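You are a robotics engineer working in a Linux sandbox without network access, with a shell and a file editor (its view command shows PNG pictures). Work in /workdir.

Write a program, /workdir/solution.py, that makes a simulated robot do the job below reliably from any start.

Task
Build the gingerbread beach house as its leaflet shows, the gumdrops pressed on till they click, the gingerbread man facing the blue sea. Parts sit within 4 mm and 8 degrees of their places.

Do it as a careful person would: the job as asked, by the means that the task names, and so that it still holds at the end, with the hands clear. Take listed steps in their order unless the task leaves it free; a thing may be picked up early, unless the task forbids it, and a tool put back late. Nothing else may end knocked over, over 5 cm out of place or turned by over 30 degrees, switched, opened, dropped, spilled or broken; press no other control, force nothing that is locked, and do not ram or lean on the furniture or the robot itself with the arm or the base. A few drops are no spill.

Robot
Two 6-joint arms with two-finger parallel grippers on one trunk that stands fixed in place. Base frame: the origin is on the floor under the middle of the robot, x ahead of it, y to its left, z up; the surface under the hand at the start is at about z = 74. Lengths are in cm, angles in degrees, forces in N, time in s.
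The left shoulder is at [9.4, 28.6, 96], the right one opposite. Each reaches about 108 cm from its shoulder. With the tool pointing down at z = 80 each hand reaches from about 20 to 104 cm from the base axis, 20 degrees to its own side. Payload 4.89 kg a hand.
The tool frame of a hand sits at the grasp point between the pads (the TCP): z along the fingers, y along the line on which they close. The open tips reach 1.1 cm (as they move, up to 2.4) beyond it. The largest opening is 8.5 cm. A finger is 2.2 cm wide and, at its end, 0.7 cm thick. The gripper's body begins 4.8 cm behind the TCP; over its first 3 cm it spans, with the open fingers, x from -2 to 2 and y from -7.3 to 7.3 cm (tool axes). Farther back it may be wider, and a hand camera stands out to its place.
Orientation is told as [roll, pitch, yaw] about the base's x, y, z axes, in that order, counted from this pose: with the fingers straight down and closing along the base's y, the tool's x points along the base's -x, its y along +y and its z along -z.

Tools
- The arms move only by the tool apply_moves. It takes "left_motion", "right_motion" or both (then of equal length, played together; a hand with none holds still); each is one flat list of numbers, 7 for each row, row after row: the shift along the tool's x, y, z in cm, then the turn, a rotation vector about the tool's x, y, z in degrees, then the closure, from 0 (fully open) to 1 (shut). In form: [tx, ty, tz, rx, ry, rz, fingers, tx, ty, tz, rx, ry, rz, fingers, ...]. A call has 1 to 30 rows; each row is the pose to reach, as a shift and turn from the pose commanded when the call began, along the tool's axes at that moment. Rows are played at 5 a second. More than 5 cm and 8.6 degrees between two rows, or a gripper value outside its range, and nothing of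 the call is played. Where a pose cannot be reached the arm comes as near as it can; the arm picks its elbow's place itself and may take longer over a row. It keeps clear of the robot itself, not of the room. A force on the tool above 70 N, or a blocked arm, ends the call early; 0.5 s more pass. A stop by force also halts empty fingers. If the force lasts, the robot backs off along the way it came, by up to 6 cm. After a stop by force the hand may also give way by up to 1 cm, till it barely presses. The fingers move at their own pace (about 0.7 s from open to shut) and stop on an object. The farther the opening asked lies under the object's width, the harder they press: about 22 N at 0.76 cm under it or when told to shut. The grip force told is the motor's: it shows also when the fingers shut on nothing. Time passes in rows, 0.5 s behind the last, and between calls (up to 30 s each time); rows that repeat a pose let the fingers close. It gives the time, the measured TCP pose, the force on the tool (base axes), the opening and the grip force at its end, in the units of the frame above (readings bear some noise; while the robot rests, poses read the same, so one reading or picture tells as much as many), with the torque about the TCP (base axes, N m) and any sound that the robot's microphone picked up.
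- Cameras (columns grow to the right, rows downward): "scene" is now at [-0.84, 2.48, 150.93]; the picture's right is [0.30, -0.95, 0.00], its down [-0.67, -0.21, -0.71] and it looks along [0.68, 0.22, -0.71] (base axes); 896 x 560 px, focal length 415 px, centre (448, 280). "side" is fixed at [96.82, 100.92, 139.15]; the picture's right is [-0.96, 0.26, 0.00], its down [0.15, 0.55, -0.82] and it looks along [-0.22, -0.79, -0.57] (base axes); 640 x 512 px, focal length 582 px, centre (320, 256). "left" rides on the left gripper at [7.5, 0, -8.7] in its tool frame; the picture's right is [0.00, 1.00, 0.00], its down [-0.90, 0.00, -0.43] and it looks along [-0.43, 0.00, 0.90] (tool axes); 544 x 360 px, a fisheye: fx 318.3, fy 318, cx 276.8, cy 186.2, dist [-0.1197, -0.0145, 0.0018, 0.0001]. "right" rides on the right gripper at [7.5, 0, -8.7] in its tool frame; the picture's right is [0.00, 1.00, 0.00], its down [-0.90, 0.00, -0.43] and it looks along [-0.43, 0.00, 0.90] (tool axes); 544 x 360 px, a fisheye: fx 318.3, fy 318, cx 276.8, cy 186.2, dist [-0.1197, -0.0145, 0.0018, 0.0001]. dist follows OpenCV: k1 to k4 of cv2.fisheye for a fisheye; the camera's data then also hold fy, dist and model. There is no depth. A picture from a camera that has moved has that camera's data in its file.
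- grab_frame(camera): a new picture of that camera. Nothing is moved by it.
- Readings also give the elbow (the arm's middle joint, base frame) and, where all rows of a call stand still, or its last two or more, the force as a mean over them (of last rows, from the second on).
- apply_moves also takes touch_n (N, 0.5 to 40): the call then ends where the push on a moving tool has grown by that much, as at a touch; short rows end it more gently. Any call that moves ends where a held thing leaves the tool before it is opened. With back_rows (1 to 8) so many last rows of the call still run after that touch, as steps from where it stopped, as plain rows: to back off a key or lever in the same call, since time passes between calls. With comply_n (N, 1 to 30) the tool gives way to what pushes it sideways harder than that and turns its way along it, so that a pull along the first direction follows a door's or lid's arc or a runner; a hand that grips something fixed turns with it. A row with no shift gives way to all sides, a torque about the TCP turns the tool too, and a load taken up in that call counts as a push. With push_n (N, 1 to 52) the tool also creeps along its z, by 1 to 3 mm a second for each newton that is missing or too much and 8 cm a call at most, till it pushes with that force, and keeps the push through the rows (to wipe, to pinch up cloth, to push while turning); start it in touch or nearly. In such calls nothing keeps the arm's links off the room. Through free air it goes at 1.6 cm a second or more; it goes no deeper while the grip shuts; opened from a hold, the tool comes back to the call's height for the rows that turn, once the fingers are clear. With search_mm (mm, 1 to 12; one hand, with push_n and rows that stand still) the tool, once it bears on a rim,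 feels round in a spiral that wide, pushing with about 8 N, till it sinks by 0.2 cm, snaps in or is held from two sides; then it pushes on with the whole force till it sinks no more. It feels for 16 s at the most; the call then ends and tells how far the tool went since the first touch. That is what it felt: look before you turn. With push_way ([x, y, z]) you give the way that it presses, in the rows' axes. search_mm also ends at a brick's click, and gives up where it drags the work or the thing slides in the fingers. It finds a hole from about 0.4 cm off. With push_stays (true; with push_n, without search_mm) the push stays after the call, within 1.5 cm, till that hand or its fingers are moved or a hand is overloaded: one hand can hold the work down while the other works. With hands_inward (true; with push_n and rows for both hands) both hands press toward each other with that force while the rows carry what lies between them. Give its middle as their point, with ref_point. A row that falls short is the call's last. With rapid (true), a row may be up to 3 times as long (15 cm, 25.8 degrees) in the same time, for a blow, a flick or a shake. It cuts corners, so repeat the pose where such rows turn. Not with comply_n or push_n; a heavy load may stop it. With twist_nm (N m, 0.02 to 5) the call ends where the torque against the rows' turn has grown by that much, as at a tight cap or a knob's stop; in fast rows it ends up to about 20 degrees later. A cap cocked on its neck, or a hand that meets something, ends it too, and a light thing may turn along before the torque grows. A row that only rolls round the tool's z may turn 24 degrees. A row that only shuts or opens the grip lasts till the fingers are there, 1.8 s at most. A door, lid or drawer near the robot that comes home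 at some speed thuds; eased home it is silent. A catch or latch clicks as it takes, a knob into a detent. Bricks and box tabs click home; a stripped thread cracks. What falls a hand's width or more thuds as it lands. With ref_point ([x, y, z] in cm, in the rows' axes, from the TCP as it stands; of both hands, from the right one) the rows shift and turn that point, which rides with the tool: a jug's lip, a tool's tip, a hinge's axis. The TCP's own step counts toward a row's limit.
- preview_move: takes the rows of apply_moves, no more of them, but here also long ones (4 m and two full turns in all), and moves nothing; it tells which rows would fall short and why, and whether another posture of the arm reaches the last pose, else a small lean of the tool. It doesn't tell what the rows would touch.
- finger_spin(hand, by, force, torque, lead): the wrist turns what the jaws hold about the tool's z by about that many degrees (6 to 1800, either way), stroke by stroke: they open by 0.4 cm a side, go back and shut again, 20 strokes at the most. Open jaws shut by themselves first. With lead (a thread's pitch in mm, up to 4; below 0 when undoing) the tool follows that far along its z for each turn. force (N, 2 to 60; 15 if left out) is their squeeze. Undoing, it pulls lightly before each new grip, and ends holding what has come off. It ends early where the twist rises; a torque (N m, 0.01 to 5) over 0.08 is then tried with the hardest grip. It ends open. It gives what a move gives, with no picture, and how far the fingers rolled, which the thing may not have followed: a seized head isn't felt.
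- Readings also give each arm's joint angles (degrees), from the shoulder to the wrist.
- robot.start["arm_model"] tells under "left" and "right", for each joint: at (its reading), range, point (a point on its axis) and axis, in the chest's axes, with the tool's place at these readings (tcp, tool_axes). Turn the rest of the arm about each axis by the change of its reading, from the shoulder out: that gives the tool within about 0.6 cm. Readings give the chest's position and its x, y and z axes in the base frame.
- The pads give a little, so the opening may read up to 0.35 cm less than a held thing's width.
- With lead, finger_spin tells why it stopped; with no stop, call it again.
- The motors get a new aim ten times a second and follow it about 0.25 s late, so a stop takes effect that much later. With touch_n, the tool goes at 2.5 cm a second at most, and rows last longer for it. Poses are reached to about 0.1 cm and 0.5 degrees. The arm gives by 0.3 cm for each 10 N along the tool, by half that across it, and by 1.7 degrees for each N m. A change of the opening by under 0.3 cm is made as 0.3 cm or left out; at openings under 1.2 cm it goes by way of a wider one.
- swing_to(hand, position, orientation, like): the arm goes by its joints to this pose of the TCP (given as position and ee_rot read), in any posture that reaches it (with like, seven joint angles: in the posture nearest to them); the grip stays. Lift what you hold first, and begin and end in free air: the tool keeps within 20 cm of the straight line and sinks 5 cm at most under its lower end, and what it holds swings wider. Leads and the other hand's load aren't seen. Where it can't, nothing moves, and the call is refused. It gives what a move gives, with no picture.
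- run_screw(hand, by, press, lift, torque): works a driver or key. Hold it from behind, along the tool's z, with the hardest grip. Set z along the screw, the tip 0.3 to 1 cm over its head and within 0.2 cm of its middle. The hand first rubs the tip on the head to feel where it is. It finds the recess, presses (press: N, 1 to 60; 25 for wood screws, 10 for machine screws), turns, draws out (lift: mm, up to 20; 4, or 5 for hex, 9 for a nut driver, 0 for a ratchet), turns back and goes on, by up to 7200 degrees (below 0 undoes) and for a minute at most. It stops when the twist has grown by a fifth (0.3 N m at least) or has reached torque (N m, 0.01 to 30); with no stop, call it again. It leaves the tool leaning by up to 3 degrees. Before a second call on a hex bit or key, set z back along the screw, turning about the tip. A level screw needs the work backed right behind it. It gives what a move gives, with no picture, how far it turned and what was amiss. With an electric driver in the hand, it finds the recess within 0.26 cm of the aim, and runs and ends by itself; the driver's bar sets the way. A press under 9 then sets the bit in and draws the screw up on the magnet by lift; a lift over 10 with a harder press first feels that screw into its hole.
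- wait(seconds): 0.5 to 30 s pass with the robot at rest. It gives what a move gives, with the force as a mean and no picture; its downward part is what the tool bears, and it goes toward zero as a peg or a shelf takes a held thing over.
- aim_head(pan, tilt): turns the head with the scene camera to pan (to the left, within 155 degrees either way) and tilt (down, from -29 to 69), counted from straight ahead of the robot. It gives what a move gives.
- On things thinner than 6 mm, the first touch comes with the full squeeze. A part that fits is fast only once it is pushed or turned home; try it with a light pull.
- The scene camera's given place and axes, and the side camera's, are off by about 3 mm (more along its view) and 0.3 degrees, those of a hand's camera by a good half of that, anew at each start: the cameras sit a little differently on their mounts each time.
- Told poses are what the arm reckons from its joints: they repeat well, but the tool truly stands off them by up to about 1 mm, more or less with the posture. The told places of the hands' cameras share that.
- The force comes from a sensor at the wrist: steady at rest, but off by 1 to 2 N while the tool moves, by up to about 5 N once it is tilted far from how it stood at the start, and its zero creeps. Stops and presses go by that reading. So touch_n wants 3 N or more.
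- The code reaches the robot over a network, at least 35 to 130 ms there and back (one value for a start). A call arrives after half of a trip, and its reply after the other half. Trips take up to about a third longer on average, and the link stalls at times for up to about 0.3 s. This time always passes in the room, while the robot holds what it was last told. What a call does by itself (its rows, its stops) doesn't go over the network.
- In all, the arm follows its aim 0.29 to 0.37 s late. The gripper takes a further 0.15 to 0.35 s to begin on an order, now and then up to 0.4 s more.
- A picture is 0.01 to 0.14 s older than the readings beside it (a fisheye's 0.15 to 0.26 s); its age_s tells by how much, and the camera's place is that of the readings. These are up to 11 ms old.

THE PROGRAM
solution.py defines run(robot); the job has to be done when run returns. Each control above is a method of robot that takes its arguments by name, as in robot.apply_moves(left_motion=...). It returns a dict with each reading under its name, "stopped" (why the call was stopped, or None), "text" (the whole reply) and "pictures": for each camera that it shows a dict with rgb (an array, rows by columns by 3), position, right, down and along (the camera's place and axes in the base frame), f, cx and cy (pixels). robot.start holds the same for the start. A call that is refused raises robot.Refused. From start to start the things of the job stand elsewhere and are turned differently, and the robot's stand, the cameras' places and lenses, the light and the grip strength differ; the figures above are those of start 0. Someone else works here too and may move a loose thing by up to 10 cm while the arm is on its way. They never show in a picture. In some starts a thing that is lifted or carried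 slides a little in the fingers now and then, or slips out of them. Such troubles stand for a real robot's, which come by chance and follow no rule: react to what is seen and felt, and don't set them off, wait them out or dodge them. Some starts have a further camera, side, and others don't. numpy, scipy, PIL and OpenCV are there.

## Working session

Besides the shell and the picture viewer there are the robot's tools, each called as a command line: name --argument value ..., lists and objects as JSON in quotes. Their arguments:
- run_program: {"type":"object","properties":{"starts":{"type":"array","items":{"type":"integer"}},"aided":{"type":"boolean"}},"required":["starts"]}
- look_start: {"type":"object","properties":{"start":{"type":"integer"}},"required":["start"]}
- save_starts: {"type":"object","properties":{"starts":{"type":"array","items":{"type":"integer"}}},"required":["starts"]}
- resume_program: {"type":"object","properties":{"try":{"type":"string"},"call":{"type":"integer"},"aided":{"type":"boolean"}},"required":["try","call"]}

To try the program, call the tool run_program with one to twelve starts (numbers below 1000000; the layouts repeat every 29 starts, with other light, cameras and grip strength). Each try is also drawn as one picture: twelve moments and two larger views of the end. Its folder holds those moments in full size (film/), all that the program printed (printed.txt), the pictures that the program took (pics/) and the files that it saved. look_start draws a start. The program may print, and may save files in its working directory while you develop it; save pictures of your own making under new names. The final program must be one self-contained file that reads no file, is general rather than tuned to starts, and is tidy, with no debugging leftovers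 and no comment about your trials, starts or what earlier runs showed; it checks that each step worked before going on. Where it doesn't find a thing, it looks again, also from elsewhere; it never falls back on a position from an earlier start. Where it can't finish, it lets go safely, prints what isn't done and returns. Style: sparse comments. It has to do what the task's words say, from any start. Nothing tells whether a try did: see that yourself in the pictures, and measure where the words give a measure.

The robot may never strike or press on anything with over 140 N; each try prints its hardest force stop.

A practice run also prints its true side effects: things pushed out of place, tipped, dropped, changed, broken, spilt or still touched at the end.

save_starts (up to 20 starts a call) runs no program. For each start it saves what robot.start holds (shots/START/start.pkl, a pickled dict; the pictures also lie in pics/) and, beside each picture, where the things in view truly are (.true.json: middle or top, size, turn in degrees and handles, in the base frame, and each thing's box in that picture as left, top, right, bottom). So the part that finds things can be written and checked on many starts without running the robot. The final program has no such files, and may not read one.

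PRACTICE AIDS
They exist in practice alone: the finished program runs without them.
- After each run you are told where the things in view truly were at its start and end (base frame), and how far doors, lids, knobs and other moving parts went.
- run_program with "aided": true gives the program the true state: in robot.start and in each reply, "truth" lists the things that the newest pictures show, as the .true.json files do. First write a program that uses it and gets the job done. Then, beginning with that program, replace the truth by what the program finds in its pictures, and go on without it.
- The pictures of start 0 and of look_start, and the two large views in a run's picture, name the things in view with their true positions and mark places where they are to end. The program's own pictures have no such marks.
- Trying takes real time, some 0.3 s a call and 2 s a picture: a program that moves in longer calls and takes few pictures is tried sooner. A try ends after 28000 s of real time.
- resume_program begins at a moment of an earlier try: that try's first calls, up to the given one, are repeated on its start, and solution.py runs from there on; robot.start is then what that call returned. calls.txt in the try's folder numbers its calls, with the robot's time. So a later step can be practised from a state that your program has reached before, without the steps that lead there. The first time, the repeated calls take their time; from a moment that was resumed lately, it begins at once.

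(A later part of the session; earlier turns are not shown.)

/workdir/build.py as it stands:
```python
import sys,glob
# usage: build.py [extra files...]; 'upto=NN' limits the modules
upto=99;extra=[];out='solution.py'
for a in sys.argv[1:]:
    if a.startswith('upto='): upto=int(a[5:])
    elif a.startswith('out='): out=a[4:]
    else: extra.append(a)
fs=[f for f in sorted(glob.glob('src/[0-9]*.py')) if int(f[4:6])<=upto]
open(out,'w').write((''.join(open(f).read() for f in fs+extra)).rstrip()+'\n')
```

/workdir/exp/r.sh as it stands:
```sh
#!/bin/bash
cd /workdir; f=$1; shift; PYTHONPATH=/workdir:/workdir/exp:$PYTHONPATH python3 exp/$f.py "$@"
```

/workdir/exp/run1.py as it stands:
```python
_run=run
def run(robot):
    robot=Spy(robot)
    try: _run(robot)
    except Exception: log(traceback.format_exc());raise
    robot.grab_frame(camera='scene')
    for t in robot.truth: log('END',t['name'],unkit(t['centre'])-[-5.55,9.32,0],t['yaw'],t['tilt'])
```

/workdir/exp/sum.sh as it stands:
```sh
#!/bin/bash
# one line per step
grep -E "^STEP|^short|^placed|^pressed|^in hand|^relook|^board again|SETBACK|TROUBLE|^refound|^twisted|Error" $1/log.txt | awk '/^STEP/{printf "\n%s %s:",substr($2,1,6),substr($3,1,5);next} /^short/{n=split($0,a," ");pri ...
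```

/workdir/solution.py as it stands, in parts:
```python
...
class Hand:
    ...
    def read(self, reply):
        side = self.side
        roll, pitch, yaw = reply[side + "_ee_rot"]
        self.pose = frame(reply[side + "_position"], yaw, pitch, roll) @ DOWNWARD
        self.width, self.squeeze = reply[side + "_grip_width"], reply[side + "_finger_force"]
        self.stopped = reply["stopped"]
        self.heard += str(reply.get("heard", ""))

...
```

```bash
cd /workdir && export OMP_NUM_THREADS=1 && (exp/r.sh t42 sol runs/023_start209 runs/023_start203 runs/023_start205 runs/023_start207 > /tmp/a.txt 2>&1 &  exp/r.sh t42 sol runs/026_start213 runs/026_start218 runs/023_start211 runs/023_start212 > /tmp/b.txt 2>&1; wait; cat /tmp/a.txt /tmp/b.txt)
```

```text
023_start209 20 49 3453 [70, 34] de.68 ro.69 ro.72 pa.63 ga.84 ga.72 wa.88 wa.80 su.73 pa.71 gi.75 st.81 st.78 st.77 st.74 ri.73 re.91 re.86 gr.87 gr.78
023_start203 20 47 3490 [70, 34] de.64 ro.70 ro.56 pa.65 ga.80 ga.76 wa.85 wa.82 su.75 pa.71 gi.77 st.88 st.85 st.84 st.79 ri.67 re.94 re.89/36 gr.89 gr.83
023_start205 20 56 3732 [70, 34] de.67 ro.70 ro.63 pa.62 ga.79 ga.79 wa.86 wa.85 su.72 pa.74 gi.82 st.88 st.86 st.81 st.80 ri.74 re.89 re.88 gr.88 gr.84/33
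023_start207 20 47 3984 [70, 34] de.75 ro.79 ro.68 pa.65 ga.81 ga.80 wa.89 wa.86 su.77 pa.76 gi.83 st.90 st.88 st.88 st.84 ri.76 re.94 re.84 gr.89 gr.81
026_start213 20 47 3704 [70, 34] de.68 ro.70 ro.69 pa.66 ga.79 ga.82 wa.86 wa.84 su.75 pa.74 gi.80 st.87 st.86 st.81 st.77 ri.75 re.92 re.88/94 gr.80 gr.79
026_start218 20 46 3464 [70, 34] de.65 ro.71 ro.69 pa.64 ga.80 ga.82 wa.88 wa.81 su.73 pa.72 gi.78 st.87 st.84 st.84 st.82 ri.69 re.94 re.88 gr.89 gr.90
023_start211 20 44 3612 [70, 34] de.66 ro.72 ro.67 pa.61 ga.76 ga.76 wa.81 wa.85 su.76 pa.73 gi.79 st.79 st.79 st.78 st.79 ri.67 re.91 re.84 gr.80 gr.80/91
023_start212 20 52 3965 [70, 33] de.63 ro.72 ro.68 pa.62 ga.78 ga.80 wa.87 wa.86 su.78 pa.75 gi.82 st.86 st.80 st.81 st.79 ri.69 re.93 re.90 gr.85 gr.85
```

```bash
cd /workdir && cp -r src src_v7 && python3 build.py exp/log.py exp/run1.py && python3 -c "import ast;ast.parse(open('solution.py').read())" && cat exp/ends.py
```

```text
import sys,re,glob,numpy as np
NOM={'stilt':[(a,b,78.3) for a in(-5.7,5.7) for b in(-4.5,4.5)],'deck':[(0,0,80.8)],'gable':[(0,2.8,84.25),(0,-2.8,84.25)],'wall':[(3.2,0,83.15),(-3.2,0,83.15)],'roof':[(3.13,0,88.0),(-3.13,0,88.0)],'candy':[(0,0,89.5)],'trunk':[(-12.6*-1,2.6,82)],'top':[(12.6,2.6,88.25)],'surfboard':[(9.6,-6.8,79.05)],'man':[(13.4,-4.4,78.65)]}
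for r in sys.argv[1:]:
    out=[];n=0;rows=[]
    for l in open(r+'/log.txt'):
        m=re.match(r'END (.*) (\[.*\]) (\S+) (\S+)',l)
        if m: rows.append((m[1].split()[-1],np.array(eval(m[2])),float(m[3]),float(m[4])))
    sh=np.array([-4.95,-4.95,0])*(int(r.split('start')[1])%29==6)
    for k,p,y,t in rows:
        d=min((p-sh-q for q in NOM[k]),key=np.linalg.norm);n+=1
        sym={'top':60,'man':360,'stilt':1,'trunk':1}.get(k,180);y0={'wall':135,'top':135,'man':-135}.get(k,45);dy=(y-y0+sym/2)%sym-sym/2
        dt=0 if k=='candy' else t-35*(k=='roof')
        if np.linalg.norm(d)>.19 or abs(dy)>3.5 or abs(dt)>2.5: out.append(f"{k}{np.round(d,2).tolist()}y{dy:.0f}t{dt:.0f}".replace(' ',''))
    print(r[5:],n,' '.join(out[:7]))
```

run_program --starts '[223,224,225,226,227,228,229,230,231,232]' --aided true

```text
start 223: the program ran to its end; ended at 1030 s after 552 calls; force stops 0; side effects: none; picture: runs/027_start223/film.png
truly, at the start (base frame, cm): candy stilt middle [59.9, 22.8, 77.9], turned -135.0 degrees; candy stilt middle [56.5, 19.4, 77.9], turned -135.0 degrees; candy stilt middle [53.1, 16.1, 77.9], turned -135.0 degrees; candy stilt middle [49.7, 12.7, 77.9], turned -135.0 degrees; gingerbread deck middle [107.7, 36.0, 76.0], turned -136.0 degrees; gingerbread gable middle [100.5, 44.5, 79.8], turned -135.0 degrees; gingerbread wall middle [94.0, 51.0, 77.6], turned -135.0 degrees; gingerbread roof middle [80.2, 42.7, 75.8], turned 61.0 degrees; gingerbread gable middle [97.2, 47.7, 79.8], turned -135.0 degrees; gingerbread wall middle [90.7, 54.2, 77.6], turned -135.0 degrees; gingerbread roof middle [73.3, 33.4, 75.8], turned 46.0 degrees; ridge candy middle [87.1, 45.5, 76.2], turned -135.0 degrees; palm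 trunk middle [61.3, 3.0, 81.6], turned -135.0 degrees; palm top middle [70.9, 1.3, 75.6], turned -17.0 degrees; cookie surfboard middle [62.6, 15.9, 78.6], turned -135.0 degrees; gingerbread man middle [56.4, 9.8, 78.3], turned -135.0 degrees
truly, at the end (base frame, cm): candy stilt middle [83.3, 21.5, 78.3], turned -122.0 degrees; candy stilt middle [91.4, 29.5, 78.3], turned -134.0 degrees; candy stilt middle [89.7, 15.1, 78.3], turned -136.0 degrees; candy stilt middle [97.8, 23.2, 78.3], turned -120.0 degrees; gingerbread deck middle [90.5, 22.3, 80.8], turned -135.0 degrees; gingerbread gable middle [88.5, 24.2, 84.2], turned -135.0 degrees; gingerbread wall middle [88.2, 20.0, 83.1], turned 135.0 degrees; gingerbread roof middle [88.3, 20.1, 88.0], turned 46.0 degrees; gingerbread gable middle [92.5, 20.3, 84.2], turned -135.0 degrees; gingerbread wall middle [92.8, 24.4, 83.1], turned 136.0 degrees; gingerbread roof middle [92.7, 24.5, 88.0], turned 46.0 degrees; ridge candy middle [90.5, 22.3, 89.5], turned -134.0 degrees; palm trunk middle [83.4, 11.6, 82.0], turned -121.0 degrees; palm top middle [83.4, 11.6, 88.2], turned 20.0 degrees; cookie surfboard middle [78.9, 20.4, 79.0], turned -135.0 degrees; gingerbread man middle [77.9, 16.0, 78.6], turned -135.0 degrees
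The beach house is built.

start 224: the program ran to its end; ended at 801 s after 447 calls; force stops 0; side effects: none; picture: runs/027_start224/film.png
truly, at the start (base frame, cm): candy stilt middle [59.9, 22.8, 77.9], turned -135.0 degrees; candy stilt middle [56.5, 19.4, 77.9], turned -135.0 degrees; candy stilt middle [53.1, 16.1, 77.9], turned -135.0 degrees; candy stilt middle [49.7, 12.7, 77.9], turned -135.0 degrees; gingerbread deck middle [106.3, 36.5, 76.0], turned -135.0 degrees; gingerbread gable middle [100.5, 44.5, 79.8], turned -135.0 degrees; gingerbread wall middle [94.0, 51.0, 77.6], turned -135.0 degrees; gingerbread roof middle [77.5, 44.3, 75.8], turned -142.0 degrees; gingerbread gable middle [97.2, 47.7, 79.8], turned -135.0 degrees; gingerbread wall middle [90.7, 54.2, 77.6], turned -135.0 degrees; gingerbread roof middle [75.4, 33.8, 75.8], turned -135.0 degrees; ridge candy middle [87.1, 45.5, 76.2], turned -135.0 degrees; palm trunk middle [61.3, 3.0, 81.6], turned -135.0 degrees; palm top middle [68.0, 9.8, 75.6], turned -135.0 degrees; cookie surfboard middle [62.6, 15.9, 78.6], turned -135.0 degrees; gingerbread man middle [56.4, 9.8, 78.3], turned -135.0 degrees
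truly, at the end (base frame, cm): candy stilt middle [83.3, 21.5, 78.3], turned -122.0 degrees; candy stilt middle [91.3, 29.6, 78.3], turned -136.0 degrees; candy stilt middle [89.7, 15.1, 78.3], turned -137.0 degrees; candy stilt middle [97.8, 23.2, 78.3], turned -121.0 degrees; gingerbread deck middle [90.5, 22.3, 80.8], turned -135.0 degrees; gingerbread gable middle [88.6, 24.2, 84.2], turned -135.0 degrees; gingerbread wall middle [88.4, 20.0, 83.1], turned 135.0 degrees; gingerbread roof middle [88.4, 20.0, 88.0], turned -134.0 degrees; gingerbread gable middle [92.6, 20.2, 84.2], turned -135.0 degrees; gingerbread wall middle [92.9, 24.5, 83.1], turned 135.0 degrees; gingerbread roof middle [92.8, 24.4, 88.0], turned -134.0 degrees; ridge candy middle [90.6, 22.3, 89.5], turned -134.0 degrees; palm trunk middle [83.4, 11.5, 82.0], turned -121.0 degrees; palm top middle [83.5, 11.5, 88.2], turned -106.0 degrees; cookie surfboard middle [78.9, 20.4, 79.0], turned -136.0 degrees; gingerbread man middle [78.0, 16.0, 78.6], turned -135.0 degrees
The beach house is built.

start 225: the program ran to its end; ended at 802 s after 454 calls; force stops 0; side effects: none; picture: runs/027_start225/film.png
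truly, at the start (base frame, cm): candy stilt middle [59.9, 22.8, 77.9], turned -135.0 degrees; candy stilt middle [56.5, 19.4, 77.9], turned -135.0 degrees; candy stilt middle [53.1, 16.1, 77.9], turned -135.0 degrees; candy stilt middle [49.7, 12.7, 77.9], turned -135.0 degrees; gingerbread deck middle [107.0, 35.0, 76.0], turned 155.0 degrees; gingerbread gable middle [100.5, 44.5, 79.8], turned -135.0 degrees; gingerbread wall middle [94.0, 51.0, 77.6], turned -135.0 degrees; gingerbread roof middle [81.9, 40.3, 75.8], turned -135.0 degrees; gingerbread gable middle [97.2, 47.7, 79.8], turned -135.0 degrees; gingerbread wall middle [90.7, 54.2, 77.6], turned -135.0 degrees; gingerbread roof middle [71.1, 29.6, 75.8], turned 12.0 degrees; ridge candy middle [87.1, 45.5, 76.2], turned -135.0 degrees; palm trunk middle [61.3, 3.0, 81.6], turned -135.0 degrees; palm top middle [66.5, -1.3, 75.6], turned -138.0 degrees; cookie surfboard middle [62.6, 15.9, 78.6], turned -135.0 degrees; gingerbread man middle [56.4, 9.8, 78.3], turned -135.0 degrees
truly, at the end (base frame, cm): candy stilt middle [83.3, 21.5, 78.3], turned -125.0 degrees; candy stilt middle [91.4, 29.5, 78.3], turned -134.0 degrees; candy stilt middle [89.7, 15.1, 78.3], turned -134.0 degrees; candy stilt middle [97.7, 23.1, 78.3], turned -123.0 degrees; gingerbread deck middle [90.5, 22.4, 80.8], turned -135.0 degrees; gingerbread gable middle [88.5, 24.2, 84.2], turned -135.0 degrees; gingerbread wall middle [88.3, 20.0, 83.1], turned 136.0 degrees; gingerbread roof middle [92.7, 24.5, 88.0], turned -134.0 degrees; gingerbread gable middle [92.5, 20.3, 84.2], turned -135.0 degrees; gingerbread wall middle [92.8, 24.4, 83.1], turned 135.0 degrees; gingerbread roof middle [88.3, 20.1, 88.0], turned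 45.0 degrees; ridge candy middle [90.6, 22.2, 89.5], turned -134.0 degrees; palm trunk middle [83.4, 11.6, 82.0], turned -120.0 degrees; palm top middle [83.4, 11.6, 88.2], turned -165.0 degrees; cookie surfboard middle [79.0, 20.4, 79.0], turned -135.0 degrees; gingerbread man middle [77.9, 15.9, 78.6], turned -135.0 degrees
The beach house is built.

start 226: the program ran to its end; ended at 1221 s after 708 calls; force stops 0; side effects: none; picture: runs/027_start226/film.png
truly, at the start (base frame, cm): candy stilt middle [59.9, 22.8, 77.9], turned -135.0 degrees; candy stilt middle [56.5, 19.4, 77.9], turned -135.0 degrees; candy stilt middle [53.1, 16.1, 77.9], turned -135.0 degrees; candy stilt middle [49.7, 12.7, 77.9], turned -135.0 degrees; gingerbread deck middle [107.2, 32.2, 76.0], turned -136.0 degrees; gingerbread gable middle [100.5, 44.5, 79.8], turned -135.0 degrees; gingerbread wall middle [94.0, 51.0, 77.6], turned -135.0 degrees; gingerbread roof middle [78.4, 43.6, 75.8], turned 63.0 degrees; gingerbread gable middle [97.2, 47.7, 79.8], turned -135.0 degrees; gingerbread wall middle [90.7, 54.2, 77.6], turned -135.0 degrees; gingerbread roof middle [75.4, 33.8, 75.8], turned -135.0 degrees; ridge candy middle [87.1, 45.5, 76.2], turned -135.0 degrees; palm trunk middle [61.3, 3.0, 81.6], turned -135.0 degrees; palm top middle [68.3, -2.3, 75.6], turned 165.0 degrees; cookie surfboard middle [62.6, 15.9, 78.6], turned -135.0 degrees; gingerbread man middle [56.4, 9.8, 78.3], turned -135.0 degrees
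truly, at the end (base frame, cm): candy stilt middle [83.3, 21.5, 78.3], turned -120.0 degrees; candy stilt middle [91.4, 29.6, 78.3], turned -136.0 degrees; candy stilt middle [89.7, 15.1, 78.3], turned -137.0 degrees; candy stilt middle [97.8, 23.2, 78.3], turned -121.0 degrees; gingerbread deck middle [90.5, 22.3, 80.8], turned -135.0 degrees; gingerbread gable middle [88.5, 24.3, 84.2], turned -135.0 degrees; gingerbread wall middle [88.3, 20.1, 83.1], turned 135.0 degrees; gingerbread roof middle [88.3, 20.2, 88.0], turned 46.0 degrees; gingerbread gable middle [92.6, 20.3, 84.2], turned -136.0 degrees; gingerbread wall middle [92.8, 24.6, 83.1], turned 134.0 degrees; gingerbread roof middle [92.7, 24.5, 88.0], turned -134.0 degrees; ridge candy middle [90.5, 22.4, 89.5], turned -134.0 degrees; palm trunk middle [83.4, 11.6, 82.0], turned -120.0 degrees; palm top middle [83.5, 11.6, 88.2], turned -165.0 degrees; cookie surfboard middle [79.0, 20.3, 79.0], turned -135.0 degrees; gingerbread man middle [77.9, 15.9, 78.6], turned -135.0 degrees
Trying again: the surfboard does not sit in its place.
The beach house is built.

start 227: the program ran to its end; ended at 915 s after 545 calls; force stops 0; side effects: none; picture: runs/027_start227/film.png
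truly, at the start (base frame, cm): candy stilt middle [59.9, 22.8, 77.9], turned -135.0 degrees; candy stilt middle [56.5, 19.4, 77.9], turned -135.0 degrees; candy stilt middle [53.1, 16.1, 77.9], turned -135.0 degrees; candy stilt middle [49.7, 12.7, 77.9], turned -135.0 degrees; gingerbread deck middle [104.9, 32.7, 76.0], turned -58.0 degrees; gingerbread gable middle [100.5, 44.5, 79.8], turned -135.0 degrees; gingerbread wall middle [94.0, 51.0, 77.6], turned -135.0 degrees; gingerbread roof middle [81.9, 40.3, 75.8], turned -135.0 degrees; gingerbread gable middle [97.2, 47.7, 79.8], turned -135.0 degrees; gingerbread wall middle [90.7, 54.2, 77.6], turned -135.0 degrees; gingerbread roof middle [75.4, 33.8, 75.8], turned -135.0 degrees; ridge candy middle [87.1, 45.5, 76.2], turned -135.0 degrees; palm trunk middle [61.3, 3.0, 81.6], turned -135.0 degrees; palm top middle [76.0, 3.3, 75.6], turned 141.0 degrees; cookie surfboard middle [62.6, 15.9, 78.6], turned -135.0 degrees; gingerbread man middle [56.4, 9.8, 78.3], turned -135.0 degrees
truly, at the end (base frame, cm): candy stilt middle [83.3, 21.4, 78.3], turned -119.0 degrees; candy stilt middle [91.3, 29.5, 78.3], turned -133.0 degrees; candy stilt middle [89.7, 15.1, 78.3], turned -134.0 degrees; candy stilt middle [97.7, 23.2, 78.3], turned -119.0 degrees; gingerbread deck middle [90.5, 22.3, 80.8], turned -135.0 degrees; gingerbread gable middle [88.4, 24.2, 84.2], turned -134.0 degrees; gingerbread wall middle [88.3, 19.9, 83.1], turned 135.0 degrees; gingerbread roof middle [92.7, 24.5, 88.0], turned -134.0 degrees; gingerbread gable middle [92.6, 20.2, 84.3], turned -134.0 degrees; gingerbread wall middle [92.7, 24.7, 83.1], turned 136.0 degrees; gingerbread roof middle [88.3, 20.0, 88.0], turned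 -134.0 degrees; ridge candy middle [90.5, 22.2, 89.5], turned -134.0 degrees; palm trunk middle [83.4, 11.6, 82.0], turned -119.0 degrees; palm top middle [83.4, 11.6, 88.2], turned 137.0 degrees; cookie surfboard middle [79.0, 20.4, 79.0], turned -134.0 degrees; gingerbread man middle [77.9, 15.9, 78.6], turned -135.0 degrees
The beach house is built.

start 228: the program ran to its end; ended at 793 s after 453 calls; force stops 0; side effects: none; picture: runs/027_start228/film.png
truly, at the start (base frame, cm): candy stilt middle [59.9, 22.8, 77.9], turned -135.0 degrees; candy stilt middle [56.5, 19.4, 77.9], turned -135.0 degrees; candy stilt middle [53.1, 16.1, 77.9], turned -135.0 degrees; candy stilt middle [49.7, 12.7, 77.9], turned -135.0 degrees; gingerbread deck middle [106.3, 36.5, 76.0], turned -135.0 degrees; gingerbread gable middle [100.5, 44.5, 79.8], turned -135.0 degrees; gingerbread wall middle [94.0, 51.0, 77.6], turned -135.0 degrees; gingerbread roof middle [83.9, 39.6, 75.8], turned 74.0 degrees; gingerbread gable middle [97.2, 47.7, 79.8], turned -135.0 degrees; gingerbread wall middle [90.7, 54.2, 77.6], turned -135.0 degrees; gingerbread roof middle [75.4, 33.8, 75.8], turned -135.0 degrees; ridge candy middle [87.1, 45.5, 76.2], turned -135.0 degrees; palm trunk middle [61.3, 3.0, 81.6], turned -135.0 degrees; palm top middle [70.6, 2.0, 75.6], turned 42.0 degrees; cookie surfboard middle [62.6, 15.9, 78.6], turned -135.0 degrees; gingerbread man middle [56.4, 9.8, 78.3], turned -135.0 degrees
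truly, at the end (base frame, cm): candy stilt middle [83.3, 21.5, 78.3], turned -121.0 degrees; candy stilt middle [91.4, 29.6, 78.3], turned -135.0 degrees; candy stilt middle [89.7, 15.1, 78.3], turned -137.0 degrees; candy stilt middle [97.8, 23.2, 78.3], turned -124.0 degrees; gingerbread deck middle [90.5, 22.3, 80.8], turned -135.0 degrees; gingerbread gable middle [88.5, 24.3, 84.2], turned -135.0 degrees; gingerbread wall middle [88.2, 20.1, 83.1], turned 135.0 degrees; gingerbread roof middle [88.2, 20.2, 88.0], turned 45.0 degrees; gingerbread gable middle [92.5, 20.4, 84.2], turned -135.0 degrees; gingerbread wall middle [92.8, 24.7, 83.1], turned 135.0 degrees; gingerbread roof middle [92.6, 24.6, 88.0], turned -135.0 degrees; ridge candy middle [90.5, 22.3, 89.5], turned -135.0 degrees; palm trunk middle [83.5, 11.6, 82.0], turned -121.0 degrees; palm top middle [83.4, 11.7, 88.2], turned 75.0 degrees; cookie surfboard middle [79.0, 20.4, 79.1], turned -135.0 degrees; gingerbread man middle [77.9, 15.9, 78.6], turned -135.0 degrees
The beach house is built.

start 229: the program ran to its end; ended at 1003 s after 612 calls; force stops 0; side effects: none; picture: runs/027_start229/film.png
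truly, at the start (base frame, cm): candy stilt middle [59.9, 22.8, 77.9], turned -135.0 degrees; candy stilt middle [56.5, 19.4, 77.9], turned -135.0 degrees; candy stilt middle [53.1, 16.1, 77.9], turned -135.0 degrees; candy stilt middle [49.7, 12.7, 77.9], turned -135.0 degrees; gingerbread deck middle [106.3, 36.5, 76.0], turned -135.0 degrees; gingerbread gable middle [100.5, 44.5, 79.8], turned -135.0 degrees; gingerbread wall middle [94.0, 51.0, 77.6], turned -135.0 degrees; gingerbread roof middle [81.9, 40.3, 75.8], turned -135.0 degrees; gingerbread gable middle [97.2, 47.7, 79.8], turned -135.0 degrees; gingerbread wall middle [90.7, 54.2, 77.6], turned -135.0 degrees; gingerbread roof middle [75.4, 33.8, 75.8], turned -135.0 degrees; ridge candy middle [87.1, 45.5, 76.2], turned -135.0 degrees; palm trunk middle [61.3, 3.0, 81.6], turned -135.0 degrees; palm top middle [73.0, -0.2, 75.6], turned 90.0 degrees; cookie surfboard middle [62.6, 15.9, 78.6], turned -135.0 degrees; gingerbread man middle [56.4, 9.8, 78.3], turned -135.0 degrees
truly, at the end (base frame, cm): candy stilt middle [83.3, 21.5, 78.3], turned -122.0 degrees; candy stilt middle [91.4, 29.6, 78.3], turned -135.0 degrees; candy stilt middle [89.7, 15.1, 78.3], turned -135.0 degrees; candy stilt middle [97.8, 23.2, 78.3], turned -119.0 degrees; gingerbread deck middle [90.5, 22.3, 80.8], turned -135.0 degrees; gingerbread gable middle [88.5, 24.3, 84.3], turned -135.0 degrees; gingerbread wall middle [88.4, 20.0, 83.1], turned 135.0 degrees; gingerbread roof middle [88.3, 20.1, 88.0], turned -136.0 degrees; gingerbread gable middle [92.6, 20.3, 84.2], turned -135.0 degrees; gingerbread wall middle [92.8, 24.6, 83.1], turned 135.0 degrees; gingerbread roof middle [92.6, 24.7, 88.0], turned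 -136.0 degrees; ridge candy middle [90.5, 22.3, 89.5], turned -135.0 degrees; palm trunk middle [83.4, 11.6, 82.0], turned -120.0 degrees; palm top middle [83.4, 11.5, 88.2], turned 75.0 degrees; cookie surfboard middle [78.9, 20.4, 79.0], turned -135.0 degrees; gingerbread man middle [77.9, 16.0, 78.6], turned -135.0 degrees
Trying again: the palm top does not sit in its place.
The beach house is built.

start 230: the program ran to its end; ended at 760 s after 446 calls; force stops 0; side effects: none; picture: runs/027_start230/film.png
truly, at the start (base frame, cm): candy stilt middle [59.9, 22.8, 77.9], turned -135.0 degrees; candy stilt middle [56.5, 19.4, 77.9], turned -135.0 degrees; candy stilt middle [53.1, 16.1, 77.9], turned -135.0 degrees; candy stilt middle [49.7, 12.7, 77.9], turned -135.0 degrees; gingerbread deck middle [106.3, 36.5, 76.0], turned -135.0 degrees; gingerbread gable middle [100.5, 44.5, 79.8], turned -135.0 degrees; gingerbread wall middle [94.0, 51.0, 77.6], turned -135.0 degrees; gingerbread roof middle [81.9, 40.3, 75.8], turned -135.0 degrees; gingerbread gable middle [97.2, 47.7, 79.8], turned -135.0 degrees; gingerbread wall middle [90.7, 54.2, 77.6], turned -135.0 degrees; gingerbread roof middle [75.4, 33.8, 75.8], turned -135.0 degrees; ridge candy middle [87.1, 45.5, 76.2], turned -135.0 degrees; palm trunk middle [61.3, 3.0, 81.6], turned -135.0 degrees; palm top middle [75.9, 5.4, 75.6], turned -8.0 degrees; cookie surfboard middle [62.6, 15.9, 78.6], turned -135.0 degrees; gingerbread man middle [56.4, 9.8, 78.3], turned -135.0 degrees
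truly, at the end (base frame, cm): candy stilt middle [83.3, 21.5, 78.3], turned -120.0 degrees; candy stilt middle [91.4, 29.6, 78.3], turned -135.0 degrees; candy stilt middle [89.7, 15.1, 78.3], turned -135.0 degrees; candy stilt middle [97.8, 23.2, 78.3], turned -121.0 degrees; gingerbread deck middle [90.5, 22.4, 80.8], turned -135.0 degrees; gingerbread gable middle [88.5, 24.3, 84.2], turned -135.0 degrees; gingerbread wall middle [88.2, 20.0, 83.1], turned 135.0 degrees; gingerbread roof middle [88.3, 20.1, 88.0], turned -134.0 degrees; gingerbread gable middle [92.6, 20.3, 84.2], turned -135.0 degrees; gingerbread wall middle [92.8, 24.5, 83.1], turned 135.0 degrees; gingerbread roof middle [92.7, 24.5, 88.0], turned -134.0 degrees; ridge candy middle [90.5, 22.4, 89.5], turned -134.0 degrees; palm trunk middle [83.4, 11.6, 82.0], turned -120.0 degrees; palm top middle [83.4, 11.7, 88.2], turned 16.0 degrees; cookie surfboard middle [78.9, 20.4, 79.0], turned -135.0 degrees; gingerbread man middle [77.9, 16.0, 78.6], turned -135.0 degrees
The beach house is built.

start 231: the program ran to its end; ended at 770 s after 449 calls; force stops 0; side effects: none; picture: runs/027_start231/film.png
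truly, at the start (base frame, cm): candy stilt middle [59.9, 22.8, 77.9], turned -135.0 degrees; candy stilt middle [56.5, 19.4, 77.9], turned -135.0 degrees; candy stilt middle [53.1, 16.1, 77.9], turned -135.0 degrees; candy stilt middle [49.7, 12.7, 77.9], turned -135.0 degrees; gingerbread deck middle [106.8, 32.0, 76.0], turned -38.0 degrees; gingerbread gable middle [100.5, 44.5, 79.8], turned -135.0 degrees; gingerbread wall middle [94.0, 51.0, 77.6], turned -135.0 degrees; gingerbread roof middle [81.9, 40.3, 75.8], turned -135.0 degrees; gingerbread gable middle [97.2, 47.7, 79.8], turned -135.0 degrees; gingerbread wall middle [90.7, 54.2, 77.6], turned -135.0 degrees; gingerbread roof middle [75.4, 33.8, 75.8], turned -135.0 degrees; ridge candy middle [87.1, 45.5, 76.2], turned -135.0 degrees; palm trunk middle [61.3, 3.0, 81.6], turned -135.0 degrees; palm top middle [66.8, -1.6, 75.6], turned 120.0 degrees; cookie surfboard middle [62.6, 15.9, 78.6], turned -135.0 degrees; gingerbread man middle [56.4, 9.8, 78.3], turned -135.0 degrees
truly, at the end (base frame, cm): candy stilt middle [83.3, 21.5, 78.3], turned -120.0 degrees; candy stilt middle [91.4, 29.6, 78.3], turned -134.0 degrees; candy stilt middle [89.7, 15.2, 78.3], turned -134.0 degrees; candy stilt middle [97.8, 23.2, 78.3], turned -120.0 degrees; gingerbread deck middle [90.6, 22.4, 80.8], turned 45.0 degrees; gingerbread gable middle [88.5, 24.4, 84.2], turned -135.0 degrees; gingerbread wall middle [88.3, 20.1, 83.1], turned 136.0 degrees; gingerbread roof middle [92.7, 24.6, 88.0], turned -134.0 degrees; gingerbread gable middle [92.5, 20.4, 84.2], turned -134.0 degrees; gingerbread wall middle [92.7, 24.6, 83.1], turned 135.0 degrees; gingerbread roof middle [88.3, 20.2, 88.0], turned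 -134.0 degrees; ridge candy middle [90.5, 22.4, 89.5], turned -134.0 degrees; palm trunk middle [83.4, 11.6, 82.0], turned -120.0 degrees; palm top middle [83.4, 11.5, 88.2], turned 135.0 degrees; cookie surfboard middle [78.9, 20.4, 79.0], turned -135.0 degrees; gingerbread man middle [77.9, 15.9, 78.6], turned -135.0 degrees
The beach house is built.

start 232: the program ran to its end; ended at 1385 s after 748 calls; force stops 0; side effects: none; picture: runs/027_start232/film.png
truly, at the start (base frame, cm): candy stilt middle [59.9, 22.8, 77.9], turned -135.0 degrees; candy stilt middle [56.5, 19.4, 77.9], turned -135.0 degrees; candy stilt middle [53.1, 16.1, 77.9], turned -135.0 degrees; candy stilt middle [49.7, 12.7, 77.9], turned -135.0 degrees; gingerbread deck middle [106.4, 33.7, 76.0], turned 125.0 degrees; gingerbread gable middle [100.5, 44.5, 79.8], turned -135.0 degrees; gingerbread wall middle [94.0, 51.0, 77.6], turned -135.0 degrees; gingerbread roof middle [81.9, 40.3, 75.8], turned -135.0 degrees; gingerbread gable middle [97.2, 47.7, 79.8], turned -135.0 degrees; gingerbread wall middle [90.7, 54.2, 77.6], turned -135.0 degrees; gingerbread roof middle [75.4, 33.8, 75.8], turned -135.0 degrees; ridge candy middle [87.1, 45.5, 76.2], turned -135.0 degrees; palm trunk middle [61.3, 3.0, 81.6], turned -135.0 degrees; palm top middle [74.0, 8.3, 75.6], turned -54.0 degrees; cookie surfboard middle [62.6, 15.9, 78.6], turned -135.0 degrees; gingerbread man middle [56.4, 9.8, 78.3], turned -135.0 degrees
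truly, at the end (base frame, cm): candy stilt middle [83.3, 21.5, 78.3], turned -122.0 degrees; candy stilt middle [91.4, 29.5, 78.3], turned -134.0 degrees; candy stilt middle [89.7, 15.1, 78.3], turned -136.0 degrees; candy stilt middle [97.8, 23.2, 78.3], turned -119.0 degrees; gingerbread deck middle [90.5, 22.4, 80.8], turned 45.0 degrees; gingerbread gable middle [88.5, 24.3, 84.2], turned -135.0 degrees; gingerbread wall middle [88.2, 19.9, 83.1], turned 135.0 degrees; gingerbread roof middle [88.3, 20.1, 88.0], turned -135.0 degrees; gingerbread gable middle [92.5, 20.3, 84.2], turned -135.0 degrees; gingerbread wall middle [92.7, 24.5, 83.1], turned 135.0 degrees; gingerbread roof middle [92.7, 24.5, 88.0], turned -135.0 degrees; ridge candy middle [90.5, 22.3, 89.5], turned -135.0 degrees; palm trunk middle [83.4, 11.6, 82.0], turned -120.0 degrees; palm top middle [83.4, 11.5, 88.2], turned -44.0 degrees; cookie surfboard middle [78.9, 20.4, 79.0], turned -135.0 degrees; gingerbread man middle [77.9, 15.9, 78.6], turned -135.0 degrees
Trying again: the roof is not where it was.
Trying again: the gingerbread man did not go into its place.
The beach house is built.
```

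```bash
cd /workdir && python3 exp/ends.py runs/027_* && for r in 226 229 232; do echo == $r; exp/sum.sh runs/027_start$r | tail -9 | cut -c1-900; done
```

```text
027_start223 16 wall[0.12,0.16,-0.05]y1t0 top[0.02,-0.04,-0.05]y5t0
027_start224 16 
027_start225 16 wall[0.12,0.16,-0.05]y0t0
027_start226 16 
027_start227 16 wall[0.09,0.16,-0.05]y0t0
027_start228 16 
027_start229 16 roof[-0.02,-0.2,0.0]y-1t0
027_start230 16 
027_start231 16 
027_start232 16 
== 226
roof 1.09: R0.86/0.89/0.72 H0.92[-0.06,0.04,0.08][-0.09,-1.77,0.07] s0.29 s0.04 P0.77[-0.06,-0.07,0.18]
ridge 0.65: R0.87/0.88/0.68 s0.28 s-0.02 P0.86[-0.01,-0.09,0.13]
palm trunk: R0.77/0.79/0.73 s1.51 s-0.03 P0.81[-0.03,-0.03,-0.14]
palm top: R0.68/0.66/0.62 H0.61[-0.11,0.05,0.1][-0.04,0.23,-0.22] s1.45 s-0.1 | twisted 0.48 -1.04 P0.76[-0.01,0.05,0.02]
ginger man: R0.89/0.93/0.82 s1.25 s-0.15 P0.83[0.0,0.02,-0.18]
surfbo 1.65: R0.84/0.89/0.75 s1.58 s-0.04 P0.46[0.04,0.07,0.08] P0.74[-0.13,-0.01,0.01] P0.79[0.11,0.07,0.05] P0.65[0.0,0.04,0.09] P0.29[0.01,0.44,0.0] P0.37[-0.01,0.53,0.06] | refound surfboard 0.62 [4.01,3.48,79.02] -139.2 16.54 | SETBACK the surfboard does not sit in its place P0.8[0.03,-0.02,-0.1] P0.72[0.02,-0.02,-0.16] P0.74[-0.01,-0.1,0.16]
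rearra surfb: R0.75/0.76/0.62 s0.32 s0.0 | refound surfboard 0.76 [-4.5,-8.22,75.12] 139.31 90.35
rearra surfb: R0.84/0.94/0.76
surfbo 1.64: R0.73/0.8/0.3 s1.54 s-0.01 P0.54[0.04,-0.02,-0.01] P0.73[-0.1,-0.03,-0.02] P0.79[0.1,0.06,0.05] P0.66[0.04,0.04,0.06] P0.81[0.03,-0.05,-0.15] P0.69[0.04,-0.04,-0.17] P0.74[0.01,-0.1,0.13] P0.52[0.04,0.01,0.07]
== 229
wall 0.58: R0.87/0.9/0.86 s6.91 s0.05 P0.73[-0.03,0.04,-0.06]
roof 1.42: R0.82/0.81/0.62 H0.87[-0.2,-0.02,0.25][-0.1,-1.73,0.04] s0.31 s-0.2 P0.79[0.03,-0.1,-0.06]
roof 1.02: R0.77/0.88/0.64 H0.92[-0.22,-0.03,0.2][-0.07,-2.0,0.3] s0.36 s-0.11 P0.86[-0.11,-0.07,-0.14]
ridge 0.65: R0.82/0.84/0.65 s0.34 s-0.05 P0.85[0.07,-0.1,-0.03]
palm trunk: R0.75/0.76/0.71 s1.53 s-0.04 P0.84[0.06,0.01,-0.04]
palm top: R0.67/0.7/0.57 H0.66[-0.11,-0.02,0.09][0.14,-1.14,-0.11] s1.46 s-0.16 | twisted 0.53 -1.12 P0.76[0.0,-0.03,0.06] P0.74[0.0,-0.04,0.04] | SETBACK the palm top does not sit in its place
palm top: R0.71/0.74/0.74 H0.66[-0.1,-0.02,0.12][0.07,0.74,-0.07] s1.54 s-0.04 | twisted 0.49 0.02 P0.73[-0.01,0.04,-0.01]
ginger man: R0.88/0.9/0.81 s1.25 s-0.16 P0.8[-0.08,-0.01,-0.28]
surfbo 1.33: R0.86/0.9/0.72 s1.54 s0.04 P0.81[-0.03,0.09,-0.17] P0.69[-0.11,-0.07,-0.12] P0.7[0.11,-0.23,0.01] P0.61[0.0,0.07,-0.02] P0.66[-0.08,0.05,-0.18] P0.83[0.05,0.03,-0.11] P0.71[-0.06,-0.04,-0.32] P0.73[0.07,-0.12,0.04]
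== 232
roof 1.04: R0.83/0.92/0.76 H0.95[-0.02,-0.02,0.04][0.04,-1.96,0.15] s0.3 s-0.04 P0.81[-0.03,-0.02,0.11]
ridge 0.65: R0.84/0.87/0.72 s0.3 s-0.02 P0.85[0.0,-0.08,0.13]
palm trunk: R0.76/0.77/0.74 s1.44 s-0.05 P0.79[0.06,0.0,0.01]
palm top: R0.7/0.71/0.66 H0.67[-0.08,-0.02,0.12][0.1,1.1,-0.13] s1.48 s0.0 | twisted 0.57 -1.39 P0.74[0.02,0.02,0.03]
ginger man: R0.89/0.91/0.79 s2.47 s2.45 s2.62 s0.76 s0.75 s0.75 s0.78 s0.75 s0.77 s0.78 s0.77 s0.73 s0.82 s0.71 s0.78 s0.79 s0.72 s0.83 s0.86 s0.69 s0.82 | SETBACK the gingerbread man did not go into its place s1.4 s0.9 s0.87 s1.04 s0.92 s0.88 s0.89 s0.93 s0.87 s0.92 s0.9 s0.88 s0.84 s0.92 s0.85 s0.92 s0.9 s0.83 s0.89 s0.89 s0.81 s0.96 s0.37 s-0.16 | refound gingerbread man 0.68 [18.04,2.51,75.2] 24.08 90.12
rearra ginge: R0.72/0.71/0.68
rearra ginge: R0.82/0.88/0.3 s1.48 s0.0
ginger man: R0.8/0.83/0.3 s1.23 s0.56 s-0.21 P0.76[-0.09,0.02,-0.38]
surfbo 1.69: R0.88/0.93/0.79 s1.52 s-0.02 P0.76[-0.03,0.01,-0.07] P0.78[0.14,-0.02,0.06] P0.69[0.04,0.01,0.05] P0.68[0.03,0.03,-0.1] P0.85[0.09,-0.01,-0.09] P0.68[0.02,-0.02,0.02] P0.71[-0.01,-0.02,0.04] P0.6[0.04,-0.02,-0.31]
```

```bash
cd /workdir && grep -n "STEP surfboard" runs/027_start226/log.txt; awk '/STEP surfboard/{f=1} f' runs/027_start226/log.txt | grep -v "pic left" | sed -n 1,48p | cut -c1-210
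```

```text
621:STEP surfboard 1.65 [18.72,-5.83,74.92] [45.68,8.0,0.0] [45.05,8.04,-0.08] 0.0
937:STEP surfboard 1.64 [27.58,-6.36,104.0] [25.0,8.0,0.0] [45.05,8.04,-0.08] 0.0
STEP surfboard 1.65 [18.72,-5.83,74.92] [45.68,8.0,0.0] [45.05,8.04,-0.08] 0.0
  #420 t735/1278 29  [17.64,2.24,89.83] F [0.7,-0.2,-0.1] w 3.48 0.1   
  #422 t736/1280 5  [17.77,-5.92,87.83] F [-0.1,-0.3,-0.4] w 3.48 0.0   
relook 0.84 0.89 0.75 [-0.04,0.01,-0.03] [-0.04,0.0,0.13]
  #424 t738/1282 3  [18.12,-5.89,85.56] F [0.0,-0.5,0.7] w 1.81 0.1   
  #425 t740/1284 9 t5 [18.51,-5.83,82.05] F [-0.2,-0.3,0.8] w 1.81 0.1   
at grasp [-0.08,-0.02,0.02]
  #426 t742/1286 3  [18.51,-5.83,82.05] F [-0.2,-0.4,0.6] w 0.44 39.8   
  #427 t744/1288 6  [18.0,-5.92,87.37] F [0.7,-0.4,-0.7] w 0.44 40.3   held [-0.25,0.02,3.37] y-180 t0
  #428 t746/1290 7  [3.34,2.63,88.29] F [-0.4,-0.3,0.3] w 0.44 40.0   held [-0.23,0.0,3.39] y-180 t0
board again 0.56 [0.0,0.0,0.0]
  #430 t749/1294 7 t6 [3.79,2.63,84.84] F [0.2,-1.0,0.5] w 0.44 39.8   held [-0.25,0.0,3.34] y-180 t0
  #431 t750/1296 5 t4 [3.78,2.63,84.05] F [0.3,-0.6,0.2] w 0.44 40.1   held [-0.25,0.03,3.45] y-180 t0
short (0, 0) 1.58 [0.06,-0.03]
  #432 t753/1300 11 t4 [3.8,2.47,82.43] F [0.4,-0.8,-0.2] w 0.44 40.1 TOUCH11  held [-0.27,0.01,3.43] y-180 t0
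short (0, 0) -0.04 [-0.07,0.06]
  #433 t755/1305 3  [3.8,2.47,82.43] F [0.3,-0.9,-0.1] w 1.81 0.0   
  #434 t757/1310 7  [2.97,2.46,88.16] F [-0.4,0.2,0.0] w 1.81 0.0   
  #436 t759/1314 5  [2.96,-5.52,90.16] F [-0.1,-0.5,-0.5] w 1.81 0.1   
placed 0.46 [0.04,0.07,0.08] [1.09,0.03,-1.08] 0.42
  #438 t761/1316 7  [9.45,8.46,98.12] F [-0.3,-0.3,-0.4] w 8.51 0.1   
  #440 t765/1320 14  [8.31,1.17,97.16] F [0.5,0.0,0.2] w 8.51 0.1   
  #442 t767/1322 6  [-0.54,5.14,101.06] F [-0.6,0.1,-0.2] w 8.51 0.0   
  #444 t769/1324 4  [-5.61,5.46,103.24] F [-0.4,-0.2,0.2] w 8.51 0.1   
  #446 t772/1328 13  [-6.46,9.16,103.62] F [-0.4,-0.5,0.1] w 8.51 0.1   
review roof
placed 0.74 [-0.13,-0.01,0.01] [0.84,0.61,-0.19] 0.67
review roof
placed 0.79 [0.11,0.07,0.05] [0.14,1.39,1.68] 0.7
review palm top
placed 0.65 [0.0,0.04,0.09] [-0.52,-0.04,0.45] 0.63
review surfboard
placed 0.29 [0.01,0.44,0.0] [-0.19,-0.18,-0.2] 0.12
  #448 t777/1333 13  [3.83,0.59,90.16] F [-0.2,-0.5,-0.2] w 8.51 0.1   
  #450 t784/1339 30  [5.16,0.86,90.12] F [-0.1,0.6,-0.1] w 8.51 0.2   
  #451 t785/1340 4  [5.13,0.83,90.08] F [-0.3,0.5,0.2] w 8.51 0.1   
placed 0.37 [-0.01,0.53,0.06] [-2.37,-0.4,-0.34] 0.13
SCAN 128
  #453 t792/1346 30  [16.07,6.2,91.56] F [-0.7,-0.5,0.5] w 8.51 0.1   
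  #454 t796/1349 16  [21.16,8.57,92.28] F [-0.3,0.4,-0.1] w 8.51 0.1   
  #456 t798/1351 7  [17.54,-10.44,92.25] F [-0.4,-0.1,-0.6] w 8.51 0.1   
  #458 t800/1354 7  [0.1,-3.32,92.28] F [-0.1,0.0,-0.2] w 8.51 0.1   
  #460 t803/1356 9  [-24.47,-8.58,92.19] F [-0.3,-0.3,0.4] w 8.51 0.1   
  #462 t807/1360 16  [26.42,3.23,92.41] F [-0.1,-0.2,-0.1] w 8.51 0.0   
  #464 t809/1362 6  [12.09,3.48,92.35] F [0.0,-0.1,0.0] w 8.51 0.0   
  #466 t811/1365 6  [-1.75,3.46,92.26] F [-0.1,0.4,-0.3] w 8.51 0.1   
  #468 t813/1367 6  [-15.78,3.64,92.2] F [-0.2,-0.3,0.2] w 8.51 0.0   
  #470 t815/1369 6  [-29.8,-1.38,89.87] F [0.5,0.6,0.3] w 8.51 0.0   
```

```bash
cd /workdir && awk '/STEP palm top/{f=1} f' runs/027_start229/log.txt | grep -v "pic left" | grep -v "^stock" | sed -n 8,30p | cut -c1-210; echo; awk '/STEP gingerbread man/{f=1} f' runs/027_start232/log.txt | grep -v "pic left" | sed -n 1,36p | cut -c1-210
```

```text
  #485 t814/1358 3  [22.75,13.02,78.04] F [-0.3,-0.2,0.5] w 1.63 17.1   
  #486 t816/1361 4  [22.74,13.02,82.0] F [-0.2,-0.2,-0.2] w 1.63 17.4   held [0.16,0.05,2.4] y105 t0
  #487 t818/1363 8  [7.07,12.05,96.55] F [-0.2,0.1,0.3] w 1.63 17.1   held [0.16,0.04,2.35] y105 t0
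in hand 0.66 [-0.11,-0.02,0.09] [0.14,-1.14,-0.11]
  #489 t821/1367 7 t6 [7.16,11.99,93.14] F [-0.1,0.1,0.3] w 1.63 16.7   held [0.13,-0.01,2.44] y105 t0
  #490 t822/1369 5 t4 [7.08,12.03,92.18] F [0.1,-0.4,0.4] w 1.63 17.6   held [0.15,0.06,2.38] y105 t0
short (0, 0) 1.46 [0.05,0.02]
  #491 t825/1375 11 t4 [7.17,12.01,90.56] F [-0.5,0.0,3.8] w 1.61 16.9   held [0.06,0.02,2.36] y107 t0
short (0, 0) -0.16 [-0.03,-0.03]
twisted 0.53 -1.12
  #493 t827/1383 3  [7.16,12.01,90.39] F [-0.2,-0.2,1.0] w 2.92 0.0   
  #494 t829/1386 6  [7.15,11.99,94.53] F [-0.4,-0.2,0.1] w 2.92 0.0   
  #496 t831/1388 5  [14.92,14.01,96.41] F [-0.4,-0.1,0.0] w 2.92 0.0   
placed 0.76 [0.0,-0.03,0.06] [-0.53,-0.66,6.68] 0.3
  #498 t835/1391 13  [9.13,11.8,99.52] F [-0.5,-0.4,0.0] w 2.92 0.0   
  #500 t840/1396 23  [5.5,10.86,99.48] F [-0.5,-0.1,0.1] w 2.92 0.0   
placed 0.74 [0.0,-0.04,0.04] [-0.6,-0.41,6.84] 0.32
SETBACK the palm top does not sit in its place
  #502 t842/1399 3  [5.5,10.86,99.48] F [-0.5,0.0,0.0] w 4.12 0.0   
  #503 t844/1400 4  [5.52,10.85,103.42] F [0.0,0.2,-0.3] w 4.12 0.0   
SCAN 156
  #504 t846/1401 7  [20.44,8.39,92.32] F [-0.4,-0.2,-0.2] w 8.51 0.0   
  #506 t848/1404 7  [16.96,-10.35,92.4] F [-0.7,0.4,0.0] w 8.51 0.0   

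STEP gingerbread man 11.17 [27.57,-5.89,76.1] [-135.21,56.0,0.01] [-135.1,55.93,-0.09] 0.0
  #463 t848/1420 21  [32.68,-13.91,86.51] F [1.2,-0.4,-0.6] w 3.48 0.1   
  #465 t850/1422 5  [32.83,-5.92,84.56] F [1.0,-0.3,-1.5] w 3.48 0.0   
relook 0.89 0.91 0.79 [0.09,0.04,-0.04] [-0.01,0.0,-0.34]
  #467 t852/1424 3  [30.89,-5.97,83.37] F [0.5,-0.4,-1.3] w 1.79 0.1   
  #468 t854/1426 8 t5 [28.25,-5.82,81.5] F [0.5,0.0,-0.9] w 1.79 0.0   
at grasp [-0.02,0.04,0.03]
  #469 t856/1428 3  [28.26,-5.83,81.5] F [0.5,0.0,-1.0] w 0.48 32.9   
  #470 t858/1432 6  [31.08,-5.85,85.02] F [0.8,0.4,-1.9] w 0.48 32.1   held [-3.05,0.03,3.91] y1 t12
  #471 t860/1434 8  [11.66,4.94,86.15] F [1.6,-0.2,-1.6] w 0.48 32.0   held [-3.07,-0.06,3.94] y0 t12
board again 0.29 [0.01,-0.01,0.0]
  #473 t863/1439 8 t6 [9.1,4.87,84.39] F [1.1,-0.6,-0.6] w 0.48 32.2 TOUCH8  held [-3.16,-0.06,3.89] y0 t11
  #474 t865/1445 13 t4 [8.8,4.91,84.46] F [0.8,-0.6,-1.1] w 0.48 32.2 TOUCH10  held [-3.14,-0.04,3.83] y0 t11
short (0, 0) 2.47 [-0.05,-0.03]
  #475 t868/1454 10 p6c1.5 [8.85,4.91,84.44] F [0.0,-0.6,5.9] w 0.48 32.0   held [-3.11,-0.04,3.85] y0 t11
short pushed 2.45 [-0.09,-0.07]
  #476 t871/1461 27 t4 [8.7,5.39,84.61] F [1.7,-0.3,0.2] w 0.48 31.7 TOUCH13  held [-3.12,-0.01,3.95] y0 t11
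short (0, 0.5) 2.62 [0.36,-0.3]
  #477 t874/1466 22 t4 [8.79,4.97,84.47] F [1.3,0.3,-0.7] w 0.48 32.4 TOUCH10  held [-3.13,0.0,3.87] y0 t11
short (0, 0) 0.76 [0.0,-0.07]
  #478 t877/1475 10 p6c1.5 [8.86,4.94,84.46] F [-0.3,-0.8,5.6] w 0.48 32.0   held [-3.11,0.02,3.9] y1 t11
short pushed 0.75 [-0.07,-0.1]
  #479 t879/1481 22 t4 [8.84,4.89,84.46] F [0.7,-0.1,-1.0] w 0.48 32.2 TOUCH8  held [-3.15,0.02,3.84] y1 t11
short (0.13, 0) 0.75 [-0.09,-0.05]
  #480 t881/1485 22 t4 [8.61,4.94,84.49] F [1.2,0.5,-0.5] w 0.48 32.2 TOUCH9  held [-3.16,0.01,3.86] y0 t11
short (-0.13, 0) 0.78 [0.1,0.08]
  #481 t884/1490 22 t4 [8.8,5.08,84.46] F [1.0,0.2,-0.4] w 0.48 32.0 TOUCH9  held [-3.15,-0.06,3.83] y0 t11
short [0.07,0.12] 0.75 [0.07,-0.16]
  #482 t886/1495 22 t4 [8.65,4.7,84.48] F [0.9,-0.2,0.0] w 0.48 32.6 TOUCH10  held [-3.2,0.0,3.8] y0 t11
short [-0.07,-0.12] 0.77 [-0.09,0.22]
  #483 t889/1500 22 t4 [8.65,5.09,84.49] F [1.4,-0.2,-0.6] w 0.48 32.3 TOUCH10  held [-3.14,0.0,3.9] y0 t10
short [-0.07,0.12] 0.78 [0.18,-0.06]
  #484 t892/1505 22 t4 [8.82,4.78,84.48] F [1.1,-0.4,-1.9] w 0.48 32.3 TOUCH10  held [-3.16,-0.02,3.85] y1 t11
short [0.07,-0.12] 0.77 [-0.16,0.04]
  #485 t894/1510 22 t4 [8.97,4.9,84.44] F [0.8,-0.7,-0.6] w 0.48 31.9 TOUCH10  held [-3.12,-0.03,3.83] y1 t10
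short (0.26, 0) 0.73 [-0.18,-0.15]
```

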